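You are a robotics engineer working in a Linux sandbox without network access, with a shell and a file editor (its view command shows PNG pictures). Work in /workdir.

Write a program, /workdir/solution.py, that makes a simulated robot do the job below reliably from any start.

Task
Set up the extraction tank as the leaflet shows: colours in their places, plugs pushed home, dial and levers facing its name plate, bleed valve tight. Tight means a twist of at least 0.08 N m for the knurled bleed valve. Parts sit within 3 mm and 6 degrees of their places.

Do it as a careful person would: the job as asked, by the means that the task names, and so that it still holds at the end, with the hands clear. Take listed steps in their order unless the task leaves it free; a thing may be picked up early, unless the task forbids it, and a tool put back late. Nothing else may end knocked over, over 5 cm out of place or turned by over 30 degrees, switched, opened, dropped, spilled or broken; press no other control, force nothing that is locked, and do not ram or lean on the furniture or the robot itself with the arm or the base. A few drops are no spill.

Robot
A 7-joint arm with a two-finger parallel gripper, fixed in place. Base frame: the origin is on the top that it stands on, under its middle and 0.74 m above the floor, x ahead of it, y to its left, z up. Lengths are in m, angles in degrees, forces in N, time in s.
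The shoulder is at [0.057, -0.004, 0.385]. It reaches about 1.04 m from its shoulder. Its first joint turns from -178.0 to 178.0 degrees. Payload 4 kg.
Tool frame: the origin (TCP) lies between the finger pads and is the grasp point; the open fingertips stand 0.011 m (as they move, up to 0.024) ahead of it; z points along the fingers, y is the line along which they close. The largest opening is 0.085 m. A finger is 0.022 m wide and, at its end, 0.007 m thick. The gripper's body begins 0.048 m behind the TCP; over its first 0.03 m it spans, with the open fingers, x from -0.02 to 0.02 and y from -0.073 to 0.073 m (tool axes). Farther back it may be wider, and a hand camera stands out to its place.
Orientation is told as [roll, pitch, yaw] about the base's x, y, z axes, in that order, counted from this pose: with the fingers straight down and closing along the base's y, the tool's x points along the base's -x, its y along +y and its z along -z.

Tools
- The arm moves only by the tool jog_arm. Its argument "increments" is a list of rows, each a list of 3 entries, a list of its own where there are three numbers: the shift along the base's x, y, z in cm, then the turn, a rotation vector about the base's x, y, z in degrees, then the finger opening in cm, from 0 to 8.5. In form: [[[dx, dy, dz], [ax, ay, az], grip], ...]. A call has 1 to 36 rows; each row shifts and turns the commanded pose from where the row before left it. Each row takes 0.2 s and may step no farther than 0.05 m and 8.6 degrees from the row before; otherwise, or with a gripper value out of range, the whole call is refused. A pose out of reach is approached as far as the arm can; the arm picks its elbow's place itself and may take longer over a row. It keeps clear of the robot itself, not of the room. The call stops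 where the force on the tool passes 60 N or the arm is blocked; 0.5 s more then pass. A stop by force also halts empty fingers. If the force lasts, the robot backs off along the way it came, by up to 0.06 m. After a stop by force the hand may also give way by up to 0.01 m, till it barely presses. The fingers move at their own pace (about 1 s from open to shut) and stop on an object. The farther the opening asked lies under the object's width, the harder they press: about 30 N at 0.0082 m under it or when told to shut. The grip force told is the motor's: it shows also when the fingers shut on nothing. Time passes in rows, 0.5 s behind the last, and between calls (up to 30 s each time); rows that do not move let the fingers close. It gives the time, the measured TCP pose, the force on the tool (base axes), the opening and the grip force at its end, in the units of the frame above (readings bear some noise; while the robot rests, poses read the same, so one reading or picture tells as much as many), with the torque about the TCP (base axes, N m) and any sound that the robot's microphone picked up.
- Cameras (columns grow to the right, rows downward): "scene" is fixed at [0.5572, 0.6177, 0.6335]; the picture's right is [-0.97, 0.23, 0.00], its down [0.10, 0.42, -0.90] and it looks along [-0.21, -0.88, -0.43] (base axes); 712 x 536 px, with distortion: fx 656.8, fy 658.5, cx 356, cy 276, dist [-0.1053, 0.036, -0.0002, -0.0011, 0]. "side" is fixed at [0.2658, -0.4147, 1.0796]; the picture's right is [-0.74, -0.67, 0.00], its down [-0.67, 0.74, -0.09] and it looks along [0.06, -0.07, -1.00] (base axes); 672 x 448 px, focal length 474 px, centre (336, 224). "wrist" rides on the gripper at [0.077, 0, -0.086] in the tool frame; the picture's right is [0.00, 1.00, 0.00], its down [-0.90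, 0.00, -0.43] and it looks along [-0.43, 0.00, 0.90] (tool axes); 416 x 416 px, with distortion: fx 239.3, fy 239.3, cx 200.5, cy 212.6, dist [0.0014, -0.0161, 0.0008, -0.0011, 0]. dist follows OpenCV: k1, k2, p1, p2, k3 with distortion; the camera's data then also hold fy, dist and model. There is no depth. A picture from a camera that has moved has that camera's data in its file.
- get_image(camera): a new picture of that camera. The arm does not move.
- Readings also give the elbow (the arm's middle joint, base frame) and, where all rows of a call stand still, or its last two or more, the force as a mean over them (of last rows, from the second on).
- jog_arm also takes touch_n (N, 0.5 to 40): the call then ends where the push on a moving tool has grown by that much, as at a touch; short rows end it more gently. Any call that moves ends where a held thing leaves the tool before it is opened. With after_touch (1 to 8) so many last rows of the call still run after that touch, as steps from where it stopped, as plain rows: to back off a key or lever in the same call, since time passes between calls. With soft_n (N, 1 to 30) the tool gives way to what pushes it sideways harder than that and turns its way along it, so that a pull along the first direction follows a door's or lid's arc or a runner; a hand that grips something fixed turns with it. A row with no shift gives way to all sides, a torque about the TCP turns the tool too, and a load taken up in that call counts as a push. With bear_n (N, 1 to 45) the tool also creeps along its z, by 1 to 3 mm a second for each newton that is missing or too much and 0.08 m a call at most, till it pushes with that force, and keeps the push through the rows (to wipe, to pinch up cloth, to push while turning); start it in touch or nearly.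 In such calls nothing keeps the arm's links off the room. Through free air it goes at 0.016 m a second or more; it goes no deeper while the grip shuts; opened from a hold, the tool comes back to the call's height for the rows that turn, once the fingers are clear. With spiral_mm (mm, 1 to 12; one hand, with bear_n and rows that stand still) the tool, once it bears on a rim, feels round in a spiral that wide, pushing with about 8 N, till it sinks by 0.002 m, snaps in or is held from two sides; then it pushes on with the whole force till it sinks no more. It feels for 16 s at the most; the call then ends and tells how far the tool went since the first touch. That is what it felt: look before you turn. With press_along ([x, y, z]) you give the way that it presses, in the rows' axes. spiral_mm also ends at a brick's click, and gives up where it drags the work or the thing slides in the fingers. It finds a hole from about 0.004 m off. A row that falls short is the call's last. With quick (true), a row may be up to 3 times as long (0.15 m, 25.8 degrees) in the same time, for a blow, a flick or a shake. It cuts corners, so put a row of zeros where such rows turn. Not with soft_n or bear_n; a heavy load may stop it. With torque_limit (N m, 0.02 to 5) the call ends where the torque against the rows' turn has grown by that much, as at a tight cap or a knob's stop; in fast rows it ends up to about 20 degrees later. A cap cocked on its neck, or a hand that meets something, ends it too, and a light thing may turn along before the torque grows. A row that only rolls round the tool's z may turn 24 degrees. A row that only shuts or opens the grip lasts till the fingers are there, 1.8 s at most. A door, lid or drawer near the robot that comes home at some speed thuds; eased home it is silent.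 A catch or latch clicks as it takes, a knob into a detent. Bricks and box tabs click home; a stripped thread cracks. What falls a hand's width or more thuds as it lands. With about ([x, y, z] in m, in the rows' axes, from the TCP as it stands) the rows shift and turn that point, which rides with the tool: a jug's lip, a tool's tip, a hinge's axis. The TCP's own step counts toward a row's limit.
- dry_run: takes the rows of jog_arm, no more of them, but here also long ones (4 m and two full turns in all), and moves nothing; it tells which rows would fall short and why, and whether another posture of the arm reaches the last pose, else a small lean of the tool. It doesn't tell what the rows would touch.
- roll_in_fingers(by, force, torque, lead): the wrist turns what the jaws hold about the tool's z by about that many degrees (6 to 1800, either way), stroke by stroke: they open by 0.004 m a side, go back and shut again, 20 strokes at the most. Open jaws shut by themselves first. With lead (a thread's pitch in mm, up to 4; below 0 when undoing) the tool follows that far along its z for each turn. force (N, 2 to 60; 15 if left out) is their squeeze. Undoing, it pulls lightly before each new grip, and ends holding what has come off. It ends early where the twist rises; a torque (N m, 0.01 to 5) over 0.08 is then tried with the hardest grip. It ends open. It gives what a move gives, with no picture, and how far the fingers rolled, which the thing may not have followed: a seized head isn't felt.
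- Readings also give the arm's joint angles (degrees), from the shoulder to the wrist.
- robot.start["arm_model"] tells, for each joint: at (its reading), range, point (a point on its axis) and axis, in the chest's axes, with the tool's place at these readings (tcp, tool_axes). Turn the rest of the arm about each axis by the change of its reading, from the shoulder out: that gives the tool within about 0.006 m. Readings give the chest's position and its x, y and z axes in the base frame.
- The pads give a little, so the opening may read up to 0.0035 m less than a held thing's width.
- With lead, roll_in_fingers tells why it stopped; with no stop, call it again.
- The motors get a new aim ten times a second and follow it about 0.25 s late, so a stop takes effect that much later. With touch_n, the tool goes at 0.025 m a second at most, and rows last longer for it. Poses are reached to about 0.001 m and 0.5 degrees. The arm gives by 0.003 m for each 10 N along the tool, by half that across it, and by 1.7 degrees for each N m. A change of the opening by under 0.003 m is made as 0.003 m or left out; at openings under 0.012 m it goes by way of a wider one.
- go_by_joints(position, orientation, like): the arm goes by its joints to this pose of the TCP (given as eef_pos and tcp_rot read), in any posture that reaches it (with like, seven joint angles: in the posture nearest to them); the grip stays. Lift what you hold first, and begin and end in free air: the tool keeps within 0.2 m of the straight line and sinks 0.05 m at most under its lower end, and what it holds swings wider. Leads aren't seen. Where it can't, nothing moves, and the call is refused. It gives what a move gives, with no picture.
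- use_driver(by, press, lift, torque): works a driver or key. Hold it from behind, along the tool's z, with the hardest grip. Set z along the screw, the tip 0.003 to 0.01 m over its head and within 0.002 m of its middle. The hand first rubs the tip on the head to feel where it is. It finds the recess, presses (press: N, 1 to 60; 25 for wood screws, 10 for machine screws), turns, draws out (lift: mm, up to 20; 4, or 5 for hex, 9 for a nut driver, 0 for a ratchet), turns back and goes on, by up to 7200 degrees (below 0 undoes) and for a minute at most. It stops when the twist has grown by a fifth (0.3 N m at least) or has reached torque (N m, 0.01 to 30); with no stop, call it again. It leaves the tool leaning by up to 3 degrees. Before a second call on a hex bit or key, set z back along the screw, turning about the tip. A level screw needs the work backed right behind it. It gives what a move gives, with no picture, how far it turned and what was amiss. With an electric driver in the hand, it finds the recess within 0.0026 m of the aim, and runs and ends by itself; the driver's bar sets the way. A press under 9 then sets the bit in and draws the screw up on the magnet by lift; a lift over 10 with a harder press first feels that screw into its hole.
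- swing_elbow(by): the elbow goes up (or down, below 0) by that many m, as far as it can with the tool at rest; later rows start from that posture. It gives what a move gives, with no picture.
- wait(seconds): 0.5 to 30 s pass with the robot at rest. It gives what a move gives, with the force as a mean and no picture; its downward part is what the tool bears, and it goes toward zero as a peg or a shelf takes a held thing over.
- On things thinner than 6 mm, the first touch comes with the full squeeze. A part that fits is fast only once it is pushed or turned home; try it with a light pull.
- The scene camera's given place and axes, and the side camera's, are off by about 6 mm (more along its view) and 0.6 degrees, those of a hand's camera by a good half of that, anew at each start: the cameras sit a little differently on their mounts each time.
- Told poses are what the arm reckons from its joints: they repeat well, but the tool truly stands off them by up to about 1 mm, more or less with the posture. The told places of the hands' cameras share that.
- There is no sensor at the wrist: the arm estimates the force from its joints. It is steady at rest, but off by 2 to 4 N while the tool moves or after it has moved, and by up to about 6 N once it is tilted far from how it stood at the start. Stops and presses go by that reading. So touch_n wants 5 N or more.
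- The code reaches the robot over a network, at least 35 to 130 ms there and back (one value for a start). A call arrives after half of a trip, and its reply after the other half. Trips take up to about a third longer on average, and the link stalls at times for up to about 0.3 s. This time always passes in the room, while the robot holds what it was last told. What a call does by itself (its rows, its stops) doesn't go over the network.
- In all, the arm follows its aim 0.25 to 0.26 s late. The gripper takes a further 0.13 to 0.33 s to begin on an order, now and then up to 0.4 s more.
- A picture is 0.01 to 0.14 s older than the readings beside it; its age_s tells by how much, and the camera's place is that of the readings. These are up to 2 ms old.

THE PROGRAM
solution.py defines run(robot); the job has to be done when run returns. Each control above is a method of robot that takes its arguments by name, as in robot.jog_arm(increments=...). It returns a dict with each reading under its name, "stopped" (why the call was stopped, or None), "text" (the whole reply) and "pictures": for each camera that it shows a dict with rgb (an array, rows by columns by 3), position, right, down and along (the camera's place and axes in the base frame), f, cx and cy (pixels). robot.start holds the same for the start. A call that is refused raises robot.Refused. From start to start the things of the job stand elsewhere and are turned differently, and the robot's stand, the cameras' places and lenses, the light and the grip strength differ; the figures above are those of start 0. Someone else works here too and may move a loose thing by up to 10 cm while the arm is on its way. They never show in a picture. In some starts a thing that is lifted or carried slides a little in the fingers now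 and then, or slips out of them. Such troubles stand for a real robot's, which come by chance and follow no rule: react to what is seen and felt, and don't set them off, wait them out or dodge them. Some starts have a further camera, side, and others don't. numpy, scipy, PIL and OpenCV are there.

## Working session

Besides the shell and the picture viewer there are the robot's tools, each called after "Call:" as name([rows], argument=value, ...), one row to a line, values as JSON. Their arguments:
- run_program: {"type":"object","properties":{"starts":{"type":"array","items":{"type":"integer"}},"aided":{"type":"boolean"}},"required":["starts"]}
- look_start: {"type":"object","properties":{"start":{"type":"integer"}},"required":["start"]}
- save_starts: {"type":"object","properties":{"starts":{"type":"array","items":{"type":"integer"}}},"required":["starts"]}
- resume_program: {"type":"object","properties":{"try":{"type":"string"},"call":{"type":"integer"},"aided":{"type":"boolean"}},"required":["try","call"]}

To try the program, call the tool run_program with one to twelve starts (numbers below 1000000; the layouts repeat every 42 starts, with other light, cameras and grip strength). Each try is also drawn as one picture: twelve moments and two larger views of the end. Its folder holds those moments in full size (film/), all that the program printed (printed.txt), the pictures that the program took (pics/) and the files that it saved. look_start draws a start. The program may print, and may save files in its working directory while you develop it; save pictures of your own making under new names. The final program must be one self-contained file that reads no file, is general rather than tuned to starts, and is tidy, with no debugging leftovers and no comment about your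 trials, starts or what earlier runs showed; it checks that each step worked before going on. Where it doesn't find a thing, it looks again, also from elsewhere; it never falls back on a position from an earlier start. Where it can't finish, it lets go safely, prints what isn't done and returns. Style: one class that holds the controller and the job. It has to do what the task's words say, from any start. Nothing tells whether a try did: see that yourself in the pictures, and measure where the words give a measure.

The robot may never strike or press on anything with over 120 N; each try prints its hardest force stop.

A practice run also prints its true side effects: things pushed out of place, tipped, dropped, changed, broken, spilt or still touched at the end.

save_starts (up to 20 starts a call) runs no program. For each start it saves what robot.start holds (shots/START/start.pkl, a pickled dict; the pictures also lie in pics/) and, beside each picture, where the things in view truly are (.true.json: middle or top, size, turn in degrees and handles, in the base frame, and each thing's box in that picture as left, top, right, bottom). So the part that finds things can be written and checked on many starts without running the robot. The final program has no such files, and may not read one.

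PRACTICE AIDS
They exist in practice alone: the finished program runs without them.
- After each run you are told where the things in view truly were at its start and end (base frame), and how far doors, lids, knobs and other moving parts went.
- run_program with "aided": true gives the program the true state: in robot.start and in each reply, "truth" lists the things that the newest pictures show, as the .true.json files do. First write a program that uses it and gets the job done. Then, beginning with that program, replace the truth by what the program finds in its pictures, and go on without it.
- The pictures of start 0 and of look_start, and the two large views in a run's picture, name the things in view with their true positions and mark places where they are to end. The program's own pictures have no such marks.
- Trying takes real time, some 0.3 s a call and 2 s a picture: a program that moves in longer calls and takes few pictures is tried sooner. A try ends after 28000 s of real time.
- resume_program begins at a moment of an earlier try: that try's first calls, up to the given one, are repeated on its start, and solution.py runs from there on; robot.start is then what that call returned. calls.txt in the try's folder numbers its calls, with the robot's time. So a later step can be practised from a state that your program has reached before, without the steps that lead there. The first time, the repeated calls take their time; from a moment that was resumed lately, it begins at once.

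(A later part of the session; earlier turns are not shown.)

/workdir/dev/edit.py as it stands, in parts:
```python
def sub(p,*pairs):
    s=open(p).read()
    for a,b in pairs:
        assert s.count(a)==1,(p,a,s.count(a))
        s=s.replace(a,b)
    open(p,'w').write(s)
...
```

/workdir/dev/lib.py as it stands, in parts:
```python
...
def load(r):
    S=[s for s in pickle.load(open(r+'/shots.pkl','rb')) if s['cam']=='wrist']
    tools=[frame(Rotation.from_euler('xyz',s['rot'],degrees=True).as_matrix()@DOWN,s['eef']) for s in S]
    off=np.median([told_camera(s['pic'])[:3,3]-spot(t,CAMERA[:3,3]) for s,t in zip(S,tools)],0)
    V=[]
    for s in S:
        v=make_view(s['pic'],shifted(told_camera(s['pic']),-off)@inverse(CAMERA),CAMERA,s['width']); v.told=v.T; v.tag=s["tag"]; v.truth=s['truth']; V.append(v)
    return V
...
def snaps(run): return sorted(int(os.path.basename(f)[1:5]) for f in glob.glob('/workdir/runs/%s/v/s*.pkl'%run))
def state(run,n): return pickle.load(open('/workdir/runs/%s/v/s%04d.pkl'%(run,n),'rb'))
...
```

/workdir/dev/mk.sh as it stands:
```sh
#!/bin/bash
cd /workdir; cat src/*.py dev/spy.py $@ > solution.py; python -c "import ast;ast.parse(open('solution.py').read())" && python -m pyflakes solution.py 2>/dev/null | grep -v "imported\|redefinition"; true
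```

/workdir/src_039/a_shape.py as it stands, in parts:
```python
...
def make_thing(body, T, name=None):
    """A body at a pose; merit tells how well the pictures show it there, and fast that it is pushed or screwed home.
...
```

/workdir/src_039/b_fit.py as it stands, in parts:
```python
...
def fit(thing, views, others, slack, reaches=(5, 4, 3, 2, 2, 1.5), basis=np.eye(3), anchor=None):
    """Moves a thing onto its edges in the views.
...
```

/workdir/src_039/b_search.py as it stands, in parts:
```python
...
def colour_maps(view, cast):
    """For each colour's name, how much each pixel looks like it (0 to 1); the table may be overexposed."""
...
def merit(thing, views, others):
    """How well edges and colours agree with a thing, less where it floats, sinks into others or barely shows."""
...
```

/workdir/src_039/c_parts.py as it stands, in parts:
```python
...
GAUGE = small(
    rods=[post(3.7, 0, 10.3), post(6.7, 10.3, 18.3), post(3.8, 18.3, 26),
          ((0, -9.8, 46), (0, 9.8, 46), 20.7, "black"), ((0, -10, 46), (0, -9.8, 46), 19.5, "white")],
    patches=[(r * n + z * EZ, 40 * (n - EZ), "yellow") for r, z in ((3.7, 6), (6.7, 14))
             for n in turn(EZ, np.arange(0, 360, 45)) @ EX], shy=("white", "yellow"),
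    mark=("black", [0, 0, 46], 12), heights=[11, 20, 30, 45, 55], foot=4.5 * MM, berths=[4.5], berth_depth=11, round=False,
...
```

```bash
cd /workdir; cat > dev/t44.py <<'E'
exec(open('/workdir/dev/lib2.py').read())
cases=pickle.load(open('/tmp/gcases.pkl','rb')); out={0:[],1:[]}
for run,n,V,th,q in cases:
    last=state(run,snaps(run)[-1])
    for v in V: v.maps=colour_maps(v,last['cast'])
    t=make_thing(GAUGE,th['gauge'].T); oth=[o for nm,o in th.items() if nm!='gauge']
    fit(t,V,oth,[3,3,3,9,9,9]); out[q['tilt']>45].append(merit(t,V,oth))
for k in out: print(k,np.round(np.percentile(out[k],[0,10,50,100]),2))
E
OMP_NUM_THREADS=1 python dev/t44.py
python - <<'E'
import sys; sys.path.insert(0,'dev')
from edit import *
sub('src/c_parts.py',('''          ((0, -9.8, 46), (0, 9.8, 46), 20.7, "black"), ((0, -10, 46), (0, -9.8, 46), 19.5, "white")],''','''          *[((0, front, 46), (0, back, 46), r, colour)
            for front, back, r, colour in ((-10, -9.8, 19.5, "white"), (-9.8, 8, 20.7, "black"), (8, 9.8, 19, "black"))]],'''))
E
OMP_NUM_THREADS=1 python dev/t44.py; grep -n "rods" src/b_search.py src/c_kin.py src/e_see.py src/f_job.py; cat src/b_search.py
```

```text
0 [0.89 0.92 0.97 1.05]
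1 [0.62 0.77 0.89 1.08]
0 [0.77 0.93 0.97 1.05]
1 [0.71 0.76 0.86 1.05]
src/b_search.py:196:    core = np.concatenate([stations(a, b, 3 * MM) for a, b, _ in thing.body.rods])


# ---------------------------------------------------------------- finding things by their colours

def ramp(value, soft):
    return np.clip(0.5 + value / (2 * soft), 0, 1)


def tints(image):
    logs = np.log(image.astype(np.float32) + 4)
    return logs[..., [0, 2]] - logs[..., 1:2]


def colour_cast(views):
    """The camera's tint, taken from the green table top."""
    found = np.concatenate([tints(v.image)[(v.free > 0) & (np.abs(v.image.max(2) - 138) < 108)] for v in views])
    green = -found.sum(1)
    low, high = np.percentile(green, [60, 90])
    return np.median(found[(green > low) & (green < high)], 0) + np.float32([0.2, 0.12])


def colour_maps(view, cast):
    """For each colour's name, how much each pixel looks like it (0 to 1); the table may be overexposed."""
    u, v = np.moveaxis(tints(view.image) - cast, -1, 0)
    hue, depth = np.degrees(np.arctan2(v, u)), np.hypot(u, v)
    maps = {name: ramp(half - np.abs(wrap(hue - at)), 4) * ramp(depth - least, 0.3 * least)
            for name, (at, half, least) in HUES.items()}
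    maps["table"] = ramp(-u - v - 0.17, 0.05) * ramp(0.5 - depth, 0.05) * ramp(-v + 0.01, 0.03)
    red, green, blue = np.moveaxis(view.image, -1, 0)
    maps["table"] = np.maximum(maps["table"], (green > 252) & (blue > red) & (np.abs(red - 227) < 23))
    maps["grey"] = ramp(0.17 - np.abs(u + v), 0.05) * ramp(0.36 - depth, 0.06)
    maps["tinted"] = ramp(depth - 0.17, 0.05)
    bright = view.image.mean(2)
    around = cv2.medianBlur(np.where(view.free > 0, bright, np.median(bright)).astype(np.uint8), 71)
    light = np.log((bright + 8) / (around + 8.0))
    maps["white"] = maps["grey"] * ramp(light + 0.12, 0.3) * ramp(0.3 - (v - u), 0.15)
    maps["black"] = ramp(-light - 0.3, 0.25) * ramp(0.4 - depth, 0.1) * ramp(0.3 - np.abs(u + v), 0.1)
    return {name: m.astype(np.float32) for name, m in maps.items()}


def table_heading(picture):
    """The direction from the robot in which the fixed camera sees most of the green top."""
    steps = np.arange(-0.85, 0.85, 0.01)
    places = field(steps, steps, 0)
    rgb = sample(picture["rgb"], project(SimpleNamespace(lens=lens_of(picture), T=told_camera(picture)), places))
    seen = (np.abs(np.linalg.norm(places, axis=1) - 0.6) < 0.25) & rgb.any(1)
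    green = -tints(rgb[seen]).sum(1)
    return heading(places[seen][green > 0.65 * np.percentile(green, 92)].mean(0))


def table_top(views):
    """The green top: its outline (rows of inward normal and offset) and how much of it is bare round each place."""
    steps = np.arange(-1.2, 1.2, 0.005)
    places = np.stack(np.meshgrid(steps, steps, [0.0]), -1)[:, :, 0]
    green = sum(sample(v.maps["table"] * v.free, project(v, places)) for v in views)
    green = green > 0.6 * sum(sample(v.free, project(v, places)) for v in views) + 0.05
    green = cv2.morphologyEx(green.astype(np.uint8), cv2.MORPH_OPEN, np.ones((5, 5), np.uint8))
    _, labels, stats, _ = cv2.connectedComponentsWithStats(cv2.dilate(green, np.ones((9, 9), np.uint8)))
    green = (green > 0) & (labels == 1 + stats[1:, cv2.CC_STAT_AREA].argmax())
    return SimpleNamespace(edges=-ConvexHull(places[green][:, :2]).equations,
                           bare=0.005 * cv2.distanceTransform(green.astype(np.uint8), cv2.DIST_L2, 5))


def bare_round(top, points):
    return sample(top.bare, (points[..., :2] + 1.2) / 0.005)


def inset(top, points):
    """How far points lie inside the table's outline."""
    return np.min(points[..., :2] @ top.edges[:, :2].T + top.edges[:, 2], -1)


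def pinhole(view, local):
    return local[..., :2] / np.maximum(local[..., 2:], 0.02) * np.float32(view.lens.f) + np.float32(view.lens.centre)


def likeness(body, poses, views):
    """How well the body's colours agree with the views at each of many poses (0 to 1)."""
    paint, scores, areas = body.paint, [], []
    for name in np.unique(paint.colours):
        points, normals = (a[paint.colours == name].astype(np.float32) for a in (paint.points, paint.normals))
        areas.append(np.linalg.norm(normals, axis=1).sum())
        agreed, seen = 0.035 * areas[-1] * (name in body.shy), 0.1 * areas[-1]
        for view in views:
            T = (inverse(view.T) @ poses).astype(np.float32)
            local = carry(T, points)
            pixels = pinhole(view, local)
            facing = np.einsum("nij,nij->ni", normals @ np.swapaxes(T[:, :3, :3], 1, 2), local)
            weight = np.maximum(-facing / np.maximum(local[..., 2], 0.02), 0) * sample(view.free, pixels)
            agreed += np.sum(weight * sample(view.maps[name], pixels), 1)
            seen += weight.sum(1)
        scores.append(agreed / seen)
    return np.exp(np.average(np.log(np.array(scores) + 0.15), 0, np.array(areas) ** 0.25)) - 0.15


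def spread_out(places, scores, apart, most):
    """Indices of the best places that keep apart from each other."""
    chosen, open_ = [], np.ones(len(scores), bool)
    while open_.any() and len(chosen) < most:
        chosen.append(np.where(open_, scores, -np.inf).argmax())
        open_ &= np.linalg.norm(places - places[chosen[-1]], axis=1) > apart
    return np.array(chosen, int)


def ground_level(places, others):
    """How much higher than on the board a small thing would lie at places."""
    level = np.zeros(len(places))
    for other in others:
        local = carry(inverse(other.T), places)[:, :2]
        for box in other.body.boxes if not other.body.small else ():
            inside = np.all((local > box[:2, 0]) & (local < box[:2, 1]), 1) & (box[2, 1] < 0.12)
            level = np.maximum(level, inside * (other.T[2, 3] + box[2, 1] - 0.024))
    return level


def sightings(body, views, others, centre, radius, top):
    """Points round a centre at which the views agree on the body's telling colour."""
    name, _, spacing = body.mark
    steps = np.arange(-radius, radius, 0.6 * spacing * MM)
    places = np.stack(np.meshgrid(centre[0] + steps, centre[1] + steps, centre[2] + np.array(body.heights) * MM), -1).reshape(-1, 3)
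    places = places[(np.linalg.norm(places[:, :2] - centre[:2], axis=1) < radius) & (inset(top, places) > -0.7 * body.size)]
    places = (places + body.small * ground_level(places, others)[:, None] * EZ).astype(np.float32)
    votes, seen = 0, 0.4
    for view in views:
        blur = 0.4 * spacing * MM * view.lens.f[0] / np.linalg.norm(view.T[:3, 3] - centre)
        pixels = pinhole(view, carry(inverse(view.T).astype(np.float32), places))
        votes += sample(cv2.GaussianBlur(view.maps[name] * view.free, (0, 0), blur), pixels)
        seen += sample(view.free, pixels)
    votes = votes / seen
    places, votes = places[votes > 0.04].astype(float), votes[votes > 0.04]
    for other in others:
        votes *= distance_to(other.body, carry(inverse(other.T), places)) > 0
    strong = votes > 0.25 * votes.max(initial=0)
    return places[strong][spread_out(places[strong], votes[strong], spacing * MM, 14000 // len(body.rests))]


def landmarks(body, poses):
    """Points by which two poses of a body are told apart, as one row for each pose."""
    offsets = np.array([-EZ, EZ] if body.round else [-EZ, EZ, EY]) * body.size * 0.7
    return carry(poses, body.middle + offsets).reshape(len(poses), -1)


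def climb(body, poses, views, shift, twist, chance, steps=8):
    """Improves the likeness of each pose by ever smaller random changes."""
    for scale in np.geomspace(1, 0.15, steps):
        jitter = chance.normal(size=(len(poses), 20, 6)) * scale * np.r_[shift, twist]
        jitter[:, 0] = 0
        R = from_rotvec(jitter[..., 3:].reshape(-1, 3)).reshape(len(poses), -1, 3, 3) @ poses[:, None, :3, :3]
        pivot = spot(poses, np.array(body.mark[1]) * MM)[:, None] + jitter[..., :3] * MM
        trials = frame(R, pivot - R @ (np.array(body.mark[1]) * MM))
        scores = likeness(body, trials.reshape(-1, 4, 4), views).reshape(len(poses), -1)
        poses = trials[np.arange(len(poses)), scores.argmax(1)]
    return poses, scores.max(1)


def obscurity(thing, views, others):
    """How far the views fall short of showing enough of a thing to judge it by."""
    points = carry(thing.T, thing.body.points[::12])
    shown = [np.mean(~hidden(thing, others, view.T[:3, 3]) * sample(view.free, project(view, points))) for view in views]
    return max(0.5 - max(shown), 0) + 0.4 * max(0.4 * min(len(views), 3) - sum(shown), 0)


def merit(thing, views, others):
    """How well edges and colours agree with a thing, less where it floats, sinks into others or barely shows."""
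    score = support(thing, views, others) + 0.6 * likeness(thing.body, thing.T[None], views)[0]
    if thing.in_hand is not None or not thing.body.small:
        return score
    points = carry(thing.T, thing.body.points[::3])
    rest = min([points[:, 2].min()] + [distance_to(o.body, carry(inverse(o.T), points), True).min() for o in others])
    return score - 0.04 * np.clip(abs(rest) / MM - 2, 0, 8) - obscurity(thing, views, others)


def hop(thing, views, others, slack, chance, tries):
    """Fits a thing again from poses near the best so far, so as not to rest on a wrong edge."""
    best, most = thing.T, merit(thing, views, others)
    steps = list(chance.normal(size=(tries, 6)) * slack * np.r_[[0.5 * MM] * 3, [0.3 * np.pi / 180] * 3])
    if not thing.body.small:
        steps = [np.r_[side * 7 * MM * thing.T[:3, k], 0, 0, 0] for k in (0, 1) for side in (-1, 1)] + steps
    for step in steps:
        thing.T = nudged(shifted(best, spot(best, thing.body.middle) - best[:3, 3]), step) @ frame(p=-thing.body.middle)
        fit(thing, views, others, slack, (4, 3, 2, 2))
        score = merit(thing, views, others)
        if score > most:
            best, most = thing.T, score
    thing.T = best
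    return most


def holes_for(thing, radius):
    """Poses in a thing's frame at which a foot of a radius would stand in one of its holes."""
    return [frame(p=[x, y, floor]) for x, y, floor, _, r in thing.body.holes if -0.2 * MM < r - radius < 1.5 * MM]


def overlaps(thing, other):
    """Whether two small parts claim the same room."""
    core = np.concatenate([stations(a, b, 3 * MM) for a, b, _ in thing.body.rods])
    return np.mean(distance_to(other.body, carry(inverse(other.T) @ thing.T, core)) < -2 * MM) > 0.25


def without(view, things):
    """The view with the things blanked out."""
    free = view.free.copy()
    for thing in things:
        pixels = np.clip(project(view, carry(thing.T, thing.body.points)), -999, 999)
        cv2.fillConvexPoly(free, cv2.convexHull(pixels.round().astype(np.int32)), 0)
    return SimpleNamespace(**{**vars(view), "free": cv2.erode(free, np.ones((3, 3), np.uint8))})


def candidates(body, views, others, centre, radius, top, chance, breadth):
    """Things that might be the body somewhere round a centre, each with its merit, the best first."""
    rest = [without(view, [other for other in others if other.body.small]) for view in views]
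    places = sightings(body, rest, others, centre, radius, top)
    mark, slack, apart = np.array(body.mark[1]) * MM, np.array(body.slack), 2.2 * body.mark[2] * MM
    poses = frame(body.rests, places[:, None] - body.rests @ mark).reshape(-1, 4, 4)
    poses = poses[carry(poses, body.points[::10])[..., 2].min(1) > -8 * MM]
    sites = []
    if len(poses):
        scores, marks = likeness(body, poses, rest), spot(poses, mark)
        for k in spread_out(marks, scores, apart, 10):
            near = np.flatnonzero(np.linalg.norm(marks - marks[k], axis=1) <= apart)
            near = near[spread_out(landmarks(body, poses[near]), scores[near], 0.6 * body.size, breadth)]
            sites.append(climb(body, poses[near], rest, 0.6 * slack[:3], 0.7 * slack[3:], chance))
    for hole in [o.T @ h for o in others if body.small and stands(o) for h in holes_for(o, body.foot)]:
        poses = hole @ frame(turn(EZ, np.arange(0, 360, 360 if body.round else 15)))
        scores = likeness(body, poses, rest)
        if np.linalg.norm(hole[:2, 3] - centre[:2]) < radius and scores.max() > 0.1:
            sites.append((poses[scores > 0.85 * scores.max()], scores[scores > 0.85 * scores.max()]))
    found, best = [], max([scores.max() for _, scores in sites], default=0)
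    for poses, scores in sites:
        most = breadth if scores.max() > 0.9 * best else 4 if scores.max() > 0.6 * best else 1
        for T in poses[spread_out(landmarks(body, poses), scores, 0.4 * body.size, most)]:
            found.append(make_thing(body, T))
            fit(found[-1], views, others, slack, (5, 3, 2, 2))
            found[-1].merit = merit(found[-1], views, others)
    found.sort(key=lambda thing: -thing.merit)
    for thing in found[:3]:
        thing.merit = hop(thing, views, others, slack, chance, 6)
    small = [other for other in others if other.body.small and body.small]
    return sorted([t for t in found if not any(overlaps(t, other) for other in small)], key=lambda t: -t.merit)


def plate_side(tank, views):
    """How much more the tank's -y wall than its +y wall shows a dark blue plate."""
    contrast = 0
    for view in views:
        for side in (-1, 1):
            if abs(spot(inverse(tank.T), view.T[:3, 3])[1] - side * 0.05) < 0.08:
                continue
            shades = []
            for xs in (np.arange(-40, 41, 4), np.r_[-70:-50:3, 52:72:3]):
                pixels = project(view, carry(tank.T, field(xs, side * 50.5, [14, 16, 18]) * MM))
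                rgb = sample(view.image, pixels)[sample(view.free, pixels) > 0] + 4
                shades += [np.median(np.log(rgb[:, 2] / rgb[:, 0]) - 0.5 * np.log(rgb[:, 0]))] if len(rgb) > 9 else []
            if len(shades) == 2:
                contrast -= side * (shades[0] - shades[1])
    return contrast


def read_dial(gauge, views, others):
    """Turns a gauge's frame round if the dial's needle and print show on its +y side rather than its -y side."""
    strokes = np.array([(4, 9, 4, 21), (17, 2, 43, 26), (35, 10, 35, 21), (40, 10, 40, 21), (11, 20, 11, 29),
                        (16, 23, 16, 29), (22, 22, 22, 29), (26, 22, 26, 29)])
    pattern = cv2.polylines(np.ones((33, 45), np.float32), list(strokes.reshape(-1, 2, 2)), False, 0, 2)
    xs, zs = np.meshgrid(np.arange(-11.5, 13.6, 0.5), np.arange(51.5, 32.4, -0.5))
    evidence = 0
    for view in views:
        facing = -unit(spot(inverse(gauge.T), view.T[:3, 3]) - 0.046 * EZ)[1]
        points = np.c_[np.sign(facing) * np.c_[xs.flat, np.full(xs.size, -10.4)], zs.flat] * MM
        if abs(facing) > 0.3 and visible(view, gauge, others, points).mean() > 0.9:
            shade = np.log(sample(view.image[..., 1], project(view, carry(gauge.T, points))) + 8).reshape(xs.shape)
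            details = [cv2.GaussianBlur(a, (0, 0), 1.5) - cv2.GaussianBlur(a, (0, 0), 5) for a in (shade, pattern)]
            evidence += facing * (cv2.matchTemplate(*details, cv2.TM_CCOEFF_NORMED).max() - 0.42)
    if evidence < -0.06:
        gauge.T = gauge.T @ frame(turn(EZ, 180))
```

```bash
cd /workdir; f(){ awk -v a=$2 -v b=$3 '{if($1~/^[0-9]+$/)n=$1} n>=a&&n<=b' runs/039_start$1/log.txt | sed 's/ M \[[^]]*\]//; s/mF: \[[^]]*\]//; s/jog_//; s/  */ /g; s/ cpu.*//' | grep -v "search" | cut -c1-150; echo =====; }; f 160 922 936; f 161 786 800; f 163 505 551
```

```text
 922 1758s [ 0. 0.2 -34.9] p [394.6 99.3 46.1] F [-3.6 2.3 1.8] w26.9 g0 
 923 1760s [ 0. 0. -15.] touch=10 p [395. 99.4 30.5] F [-5.4 1.4 1.7] w26.9 g0 
 924 1761s [0. 0. 0.] p [395. 99.4 30.6] F [-5.5 1.7 2.3] w17.8 g28 
 grip 925 117 
 take True
 926 1763s [ 0. 0. 12.] p [394.7 99.6 43.4] F [-1.4 2.2 0.7] w17.8 g28 
 927 1764s [ 0. 0. 23.] p [394.3 99.9 65.6] F [-2.3 0. 1.4] w17.8 g28 
 928 1766s [ 0. 0. 141.6] p [394.7 99.4 207.7] F [-2.6 1.2 0.5] w17.8 g28 
 touch_up lid [0. 0.] sup 0.06 
 put False
SNAP 932 locate lid
 confirm 936 lid 2 True 1.06 
 choose red cartridge -> lid cost 23.8 w18.6 pick50 place72 cam+ tip [ 1.8 -3.3 47. ]
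=====
 786 1742s [ -0.1 -0.1 -34.9] p [444.5 95.9 41.2] F [-2.4 0. 1.7] w26.4 g0 
 787 1745s [ 0. 0. -15.] touch=10 p [444.5 96.3 26.7] F [-2.8 -1.7 1.9] w26.4 g0 
 788 1746s [0. 0. 0.] p [444.5 96.1 26.7] F [-3. -1.9 1.1] w18.4 g24 
 grip 789 116 
 take True
 790 1748s [ 0. 0. 12.] p [444.4 96.3 38.2] F [-3.3 -0.9 0.7] w18.4 g24 
 791 1749s [ 0. 0. 23.] p [444.8 96.1 61.7] F [-3. 0.4 -2. ] w18.4 g25 
 792 1752s [ 0. 0. 173.9] p [444.5 96.4 235.4] F [-4.2 -1.1 -1.1] w18.4 g24 
REFUSED go_by_joints [ -28. 28. -53. 124. -135. -30. 144.] [ -24. 39. -27. 125. -100. 33. 45.]
REFUSED go_by_joints [ -26. 34. -39. 123. -112. 2. 91.] [ -24. 39. -27. 125. -100. 33. 45.]
 touch_up lid [0. 0.] sup 0.00 
 put False
SNAP 798 locate lid
 confirm 803 lid 2 True 0.94 
 choose yellow cartridge -> lid cost 20.9 w18.6 pick1 place73 cam- tip [ 3. -6.1 33.2]
=====
 507 1056s [ 0. 0. -6.] p [579.6 230.5 160.3] F [-0.1 -0.4 -1.2] w14.4 g32 
 load 508 0.54 slid [0. 0. 0.] [0. 0. 0.] 
 touch_up lid [-0. 0.] sup 0.74 
SNAP 508 lower
 goal [579.3 230.6 131.5]
 509 1057s [-0. 0. -4.] p [579.7 230.3 156.4] F [ 0.6 -1.7 -1.3] w14.4 g33 
 510 1058s [-0.4 0.3 -2. ] p [579. 230.9 153.6] F [ 0.3 -0.3 -2.7] w14.4 g32 
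 511 1060s [ 0. 0. -24.5] touch=8 p [579.4 230.7 139.2] F [ 1.7 -0.6 -0.9] w14.4 g32 stop 11: TOUCH
 peck 7.7
 512 1062s [ 0. 0. 20.8] p [578.7 230.8 159.8] F [ 0.9 -1.3 -1.5] w14.4 g33 
 load 513 0.58 slid [0. 0. 0.] [0. 0. 0.] 
 514 1063s [ 1.8 -0.1 -4. ] p [581.1 230.8 155.5] F [-0.4 -0.1 -1.4] w14.4 g32 
 515 1064s [ 0.1 -0.2 -2. ] p [581.3 230.4 153.8] F [-0.4 -1. -1.6] w14.4 g32 
 516 1066s [ 0. 0. -24.5] touch=8 p [582. 231.5 140.7] F [ 0.4 0.7 -1.5] w14.4 g32 stop 12: TOUCH
 peck 9.2
 517 1068s [ 0. 0. 19.3] p [580.8 229.9 159.9] F [ 0.3 -1.3 -1.4] w14.4 g32 
 518 1068s [-1.5 0.7 -3.9] p [579.3 231.5 155.8] F [ 0. -1.6 -1.6] w14.4 g32 
 519 1069s [ 0. -0.9 -2. ] p [579.3 229.5 153.5] F [-0.1 -0.3 -1.7] w14.4 g32 
 520 1072s [ 0. 0. -24.5] touch=8 p [580.1 230.3 138. ] F [ 0.1 -1.2 -3. ] w14.4 g32 stop 12: TOUCH
 peck 6.5
 521 1073s [ 0. 0. -5.] p [579.9 230.4 137.5] F [-0.7 -1.3 5.1] w14.4 g32 
 522 1074s [ 0.2 -0.1 -5. ] p [581.8 231.4 136. ] F [-0.8 -1.5 11. ] w14.4 g32 
 523 1076s [-1.7 -1.1 -5. ] p [582.3 231.5 135.2] F [-0.1 -0.1 16.4] w14.4 g32 
 524 1077s [-2.2 -1.2 -5. ] p [582.5 231.9 134.4] F [ 2.3 0.7 20.9] w14.4 g32 
 525 1078s [-2.4 -1.6 -5. ] p [581.3 231.9 132. ] F [ 3.6 2.1 24.9] w14.4 g34 
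 526 1079s [-1.2 -1.6 -5. ] p [580.6 230.9 128.5] F [ 1.4 2. 27.1] w14.8 g34 
 527 1080s [-0.5 -0.6 -5. ] p [577.1 227.8 119.4] F [ 0.7 -0.1 22.7] w14.4 g30 
 528 1082s [ 5. 3.6 11.9] p [577.6 228.2 119.4] F [-3.1 -1.7 6.7] w14.4 g37 
 529 1084s [ 0. 0. 40.6] p [576.9 227.9 155.3] F [-1.5 -0.8 -2.7] w13.7 g35 
 load 530 0.21 slid [0. 0. 0.] [0. 0. 0.] 
 531 1085s [0. 0. 4.7] p [576.6 227.8 160.1] F [ 0. -1.4 -1.8] w13.7 g35 
 load 532 0.22 slid [0. 0. 0.] [0. 0. 0.] 
 put False
SNAP 532 locate lid
 533 1086s [0. 0. 6.] p [576.7 227.8 165.9] F [ 0. -0.9 -1.8] w13.7 g36 
 confirm 540 lid 2 True 0.99 
 WAYDOWN
 choose stopcock 2 -> ground cost 13.2 w14.9 pick47 place45 cam- tip [ 0.2 0. 28.4]
REFUSED go_by_joints [ 65. 56. 1. 76. 52. 66. -126.] [57. 88. -0. 26. 39. 91. 54.]
 543 1119s [ 0. 0. -6.] p [551.1 406.9 45.3] F [ 1.5 -0.8 -1.9] w13.7 g35 
 load 544 0.44 slid [1.9 0.1 1.9] [ 0.3 1. -0.6] 
SNAP 544 lower
 goal [550.4 407.5 27.8]
 545 1120s [-0.3 0.2 -1.7] p [550.8 408.3 44.3] F [ 1.1 0. -0.6] w13.7 g35 
 546 1121s [-0.4 -0.8 -2. ] p [549.8 407.1 41.6] F [ 2.3 0. -1.4] w13.7 g35 
 547 1123s [ 0. 0. -16.] touch=8 p [551.2 408. 38.6] F [1.3 0.3 0.8] w4.0 g0 stop 7: the held thing left the tool
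 548 1124s [0. 0. 0.] p [551. 408. 37.9] F [ 0.5 -0.3 -2.4] w22.0 g0 
 549 1125s [ 0. 0. 10.] p [551.1 408.2 48.4] F [ 1.5 -0.8 -2.4] w22.0 g0 
 550 1126s [ 0. 0. 40.] p [550.5 407.7 87.1] F [ 0.4 0.1 -2.5] w22.0 g0 
 551 1128s [0. 0. 0.] p [551.1 408. 87.9] F [ 2.1 -0.3 -1.3] w85.2 g0 
 HUNT stopcock 2
SNAP 557 locate stopcock 2
 confirm 561 stopcock 2 2 True 1.08 
SNAP 561 locate stopcock 2
 confirm 565 stopcock 2 2 True 1.14 
 choose stopcock 2 -> lid cost 52.6 w14.9 pick30 place60 cam- tip [ 0.8 0.3 26. ]
 confirm 567 stopcock 2 3 True 1.20 
=====
```

```bash
cd /workdir; grep -h " roll " runs/039*/log.txt | sed 's/.*w[0-9.]* g[0-9]* //' | cut -c1-250 | sort | uniq -c | sort -rn | head -14; grep -h ROLL runs/039_start127/log.txt | cut -c1-600
```

```text
      1 mF: [1.53, -0.27, -0.83] fingers rolled: 1030.0 strokes: 6
      1 mF: [1.39, 0.33, -0.64] fingers rolled: 144.0 strokes: 3 stopped: the twist at the wrist rose to the torque asked for
      1 mF: [1.3, 0.62, 0.79] fingers rolled: 96.0 strokes: 3 stopped: the twist at the wrist rose to the torque asked for
      1 mF: [1.14, 0.33, -1.1] fingers rolled: 114.0 strokes: 3 stopped: the twist at the wrist rose to the torque asked for
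      1 mF: [1.1, -3.26, 1.98] fingers rolled: 32.0 strokes: 2 stopped: the twist at the wrist rose to the torque asked for
      1 mF: [1.07, 0.08, -0.37] fingers rolled: 960.0 strokes: 6
      1 mF: [0.67, -1.01, -0.7] fingers rolled: 32.0 strokes: 2 stopped: the twist at the wrist rose to the torque asked for
      1 mF: [-2.57, 1.12, 0.93] fingers rolled: 830.0 strokes: 6
      1 mF: [-1.77, 0.54, -0.49] fingers rolled: 193.0 strokes: 4 stopped: the twist at the wrist rose to the torque asked for
      1 mF: [-1.47, -0.52, 2.0] fingers rolled: 219.0 strokes: 4 stopped: the twist at the wrist rose to the torque asked for
      1 mF: [-1.12, 0.51, 0.75] fingers rolled: 860.0 strokes: 6
      1 mF: [-0.95, -0.63, 0.21] fingers rolled: 72.0 strokes: 3 stopped: the twist at the wrist rose to the torque asked for
      1 mF: [-0.85, 0.07, 0.1] fingers rolled: 910.0 strokes: 6
      1 mF: [-0.84, 0.09, -0.73] fingers rolled: 1030.0 strokes: 6
    ROLL {'stopped': None, 'clock': 964.1, 'eef_pos': [0.5946, 0.2842, 0.1252], 'tcp_rot': [-0.6, -0.6, 23.8], 'wrist_force': [-1.0, 0.2, -0.8], 'mean force': [-0.84, 0.09, -0.73], 'wrist_torque': [-0.04, -0.26, -0.02], 'width': 0.0389, 'grip_force': 0.1, 'fingers rolled': 1030.0, 'strokes': 6}
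    ROLL {'stopped': 'the twist at the wrist rose to the torque asked for', 'clock': 988.1, 'eef_pos': [0.595, 0.2839, 0.1253], 'tcp_rot': [0.5, 0.3, -140.9], 'wrist_force': [-0.6, 0.0, -0.6], 'mean force': [-0.55, 0.04, -0.68], 'wrist_torque': [-0.03, -0.32, -0.24], 'width': 0.0389, 'grip_force': 0.0, 'fingers rolled': 32.0, 'strokes': 2}
```

```bash
cd /workdir; dev/mk.sh; cp -r src src_040; free -m | head -2; df -h /workdir | tail -1
```

```text
               total        used        free      shared  buff/cache   available
Mem:            3984         428        2931          13         909        3556
/dev/vda        252G   16G   66G  20% /
```

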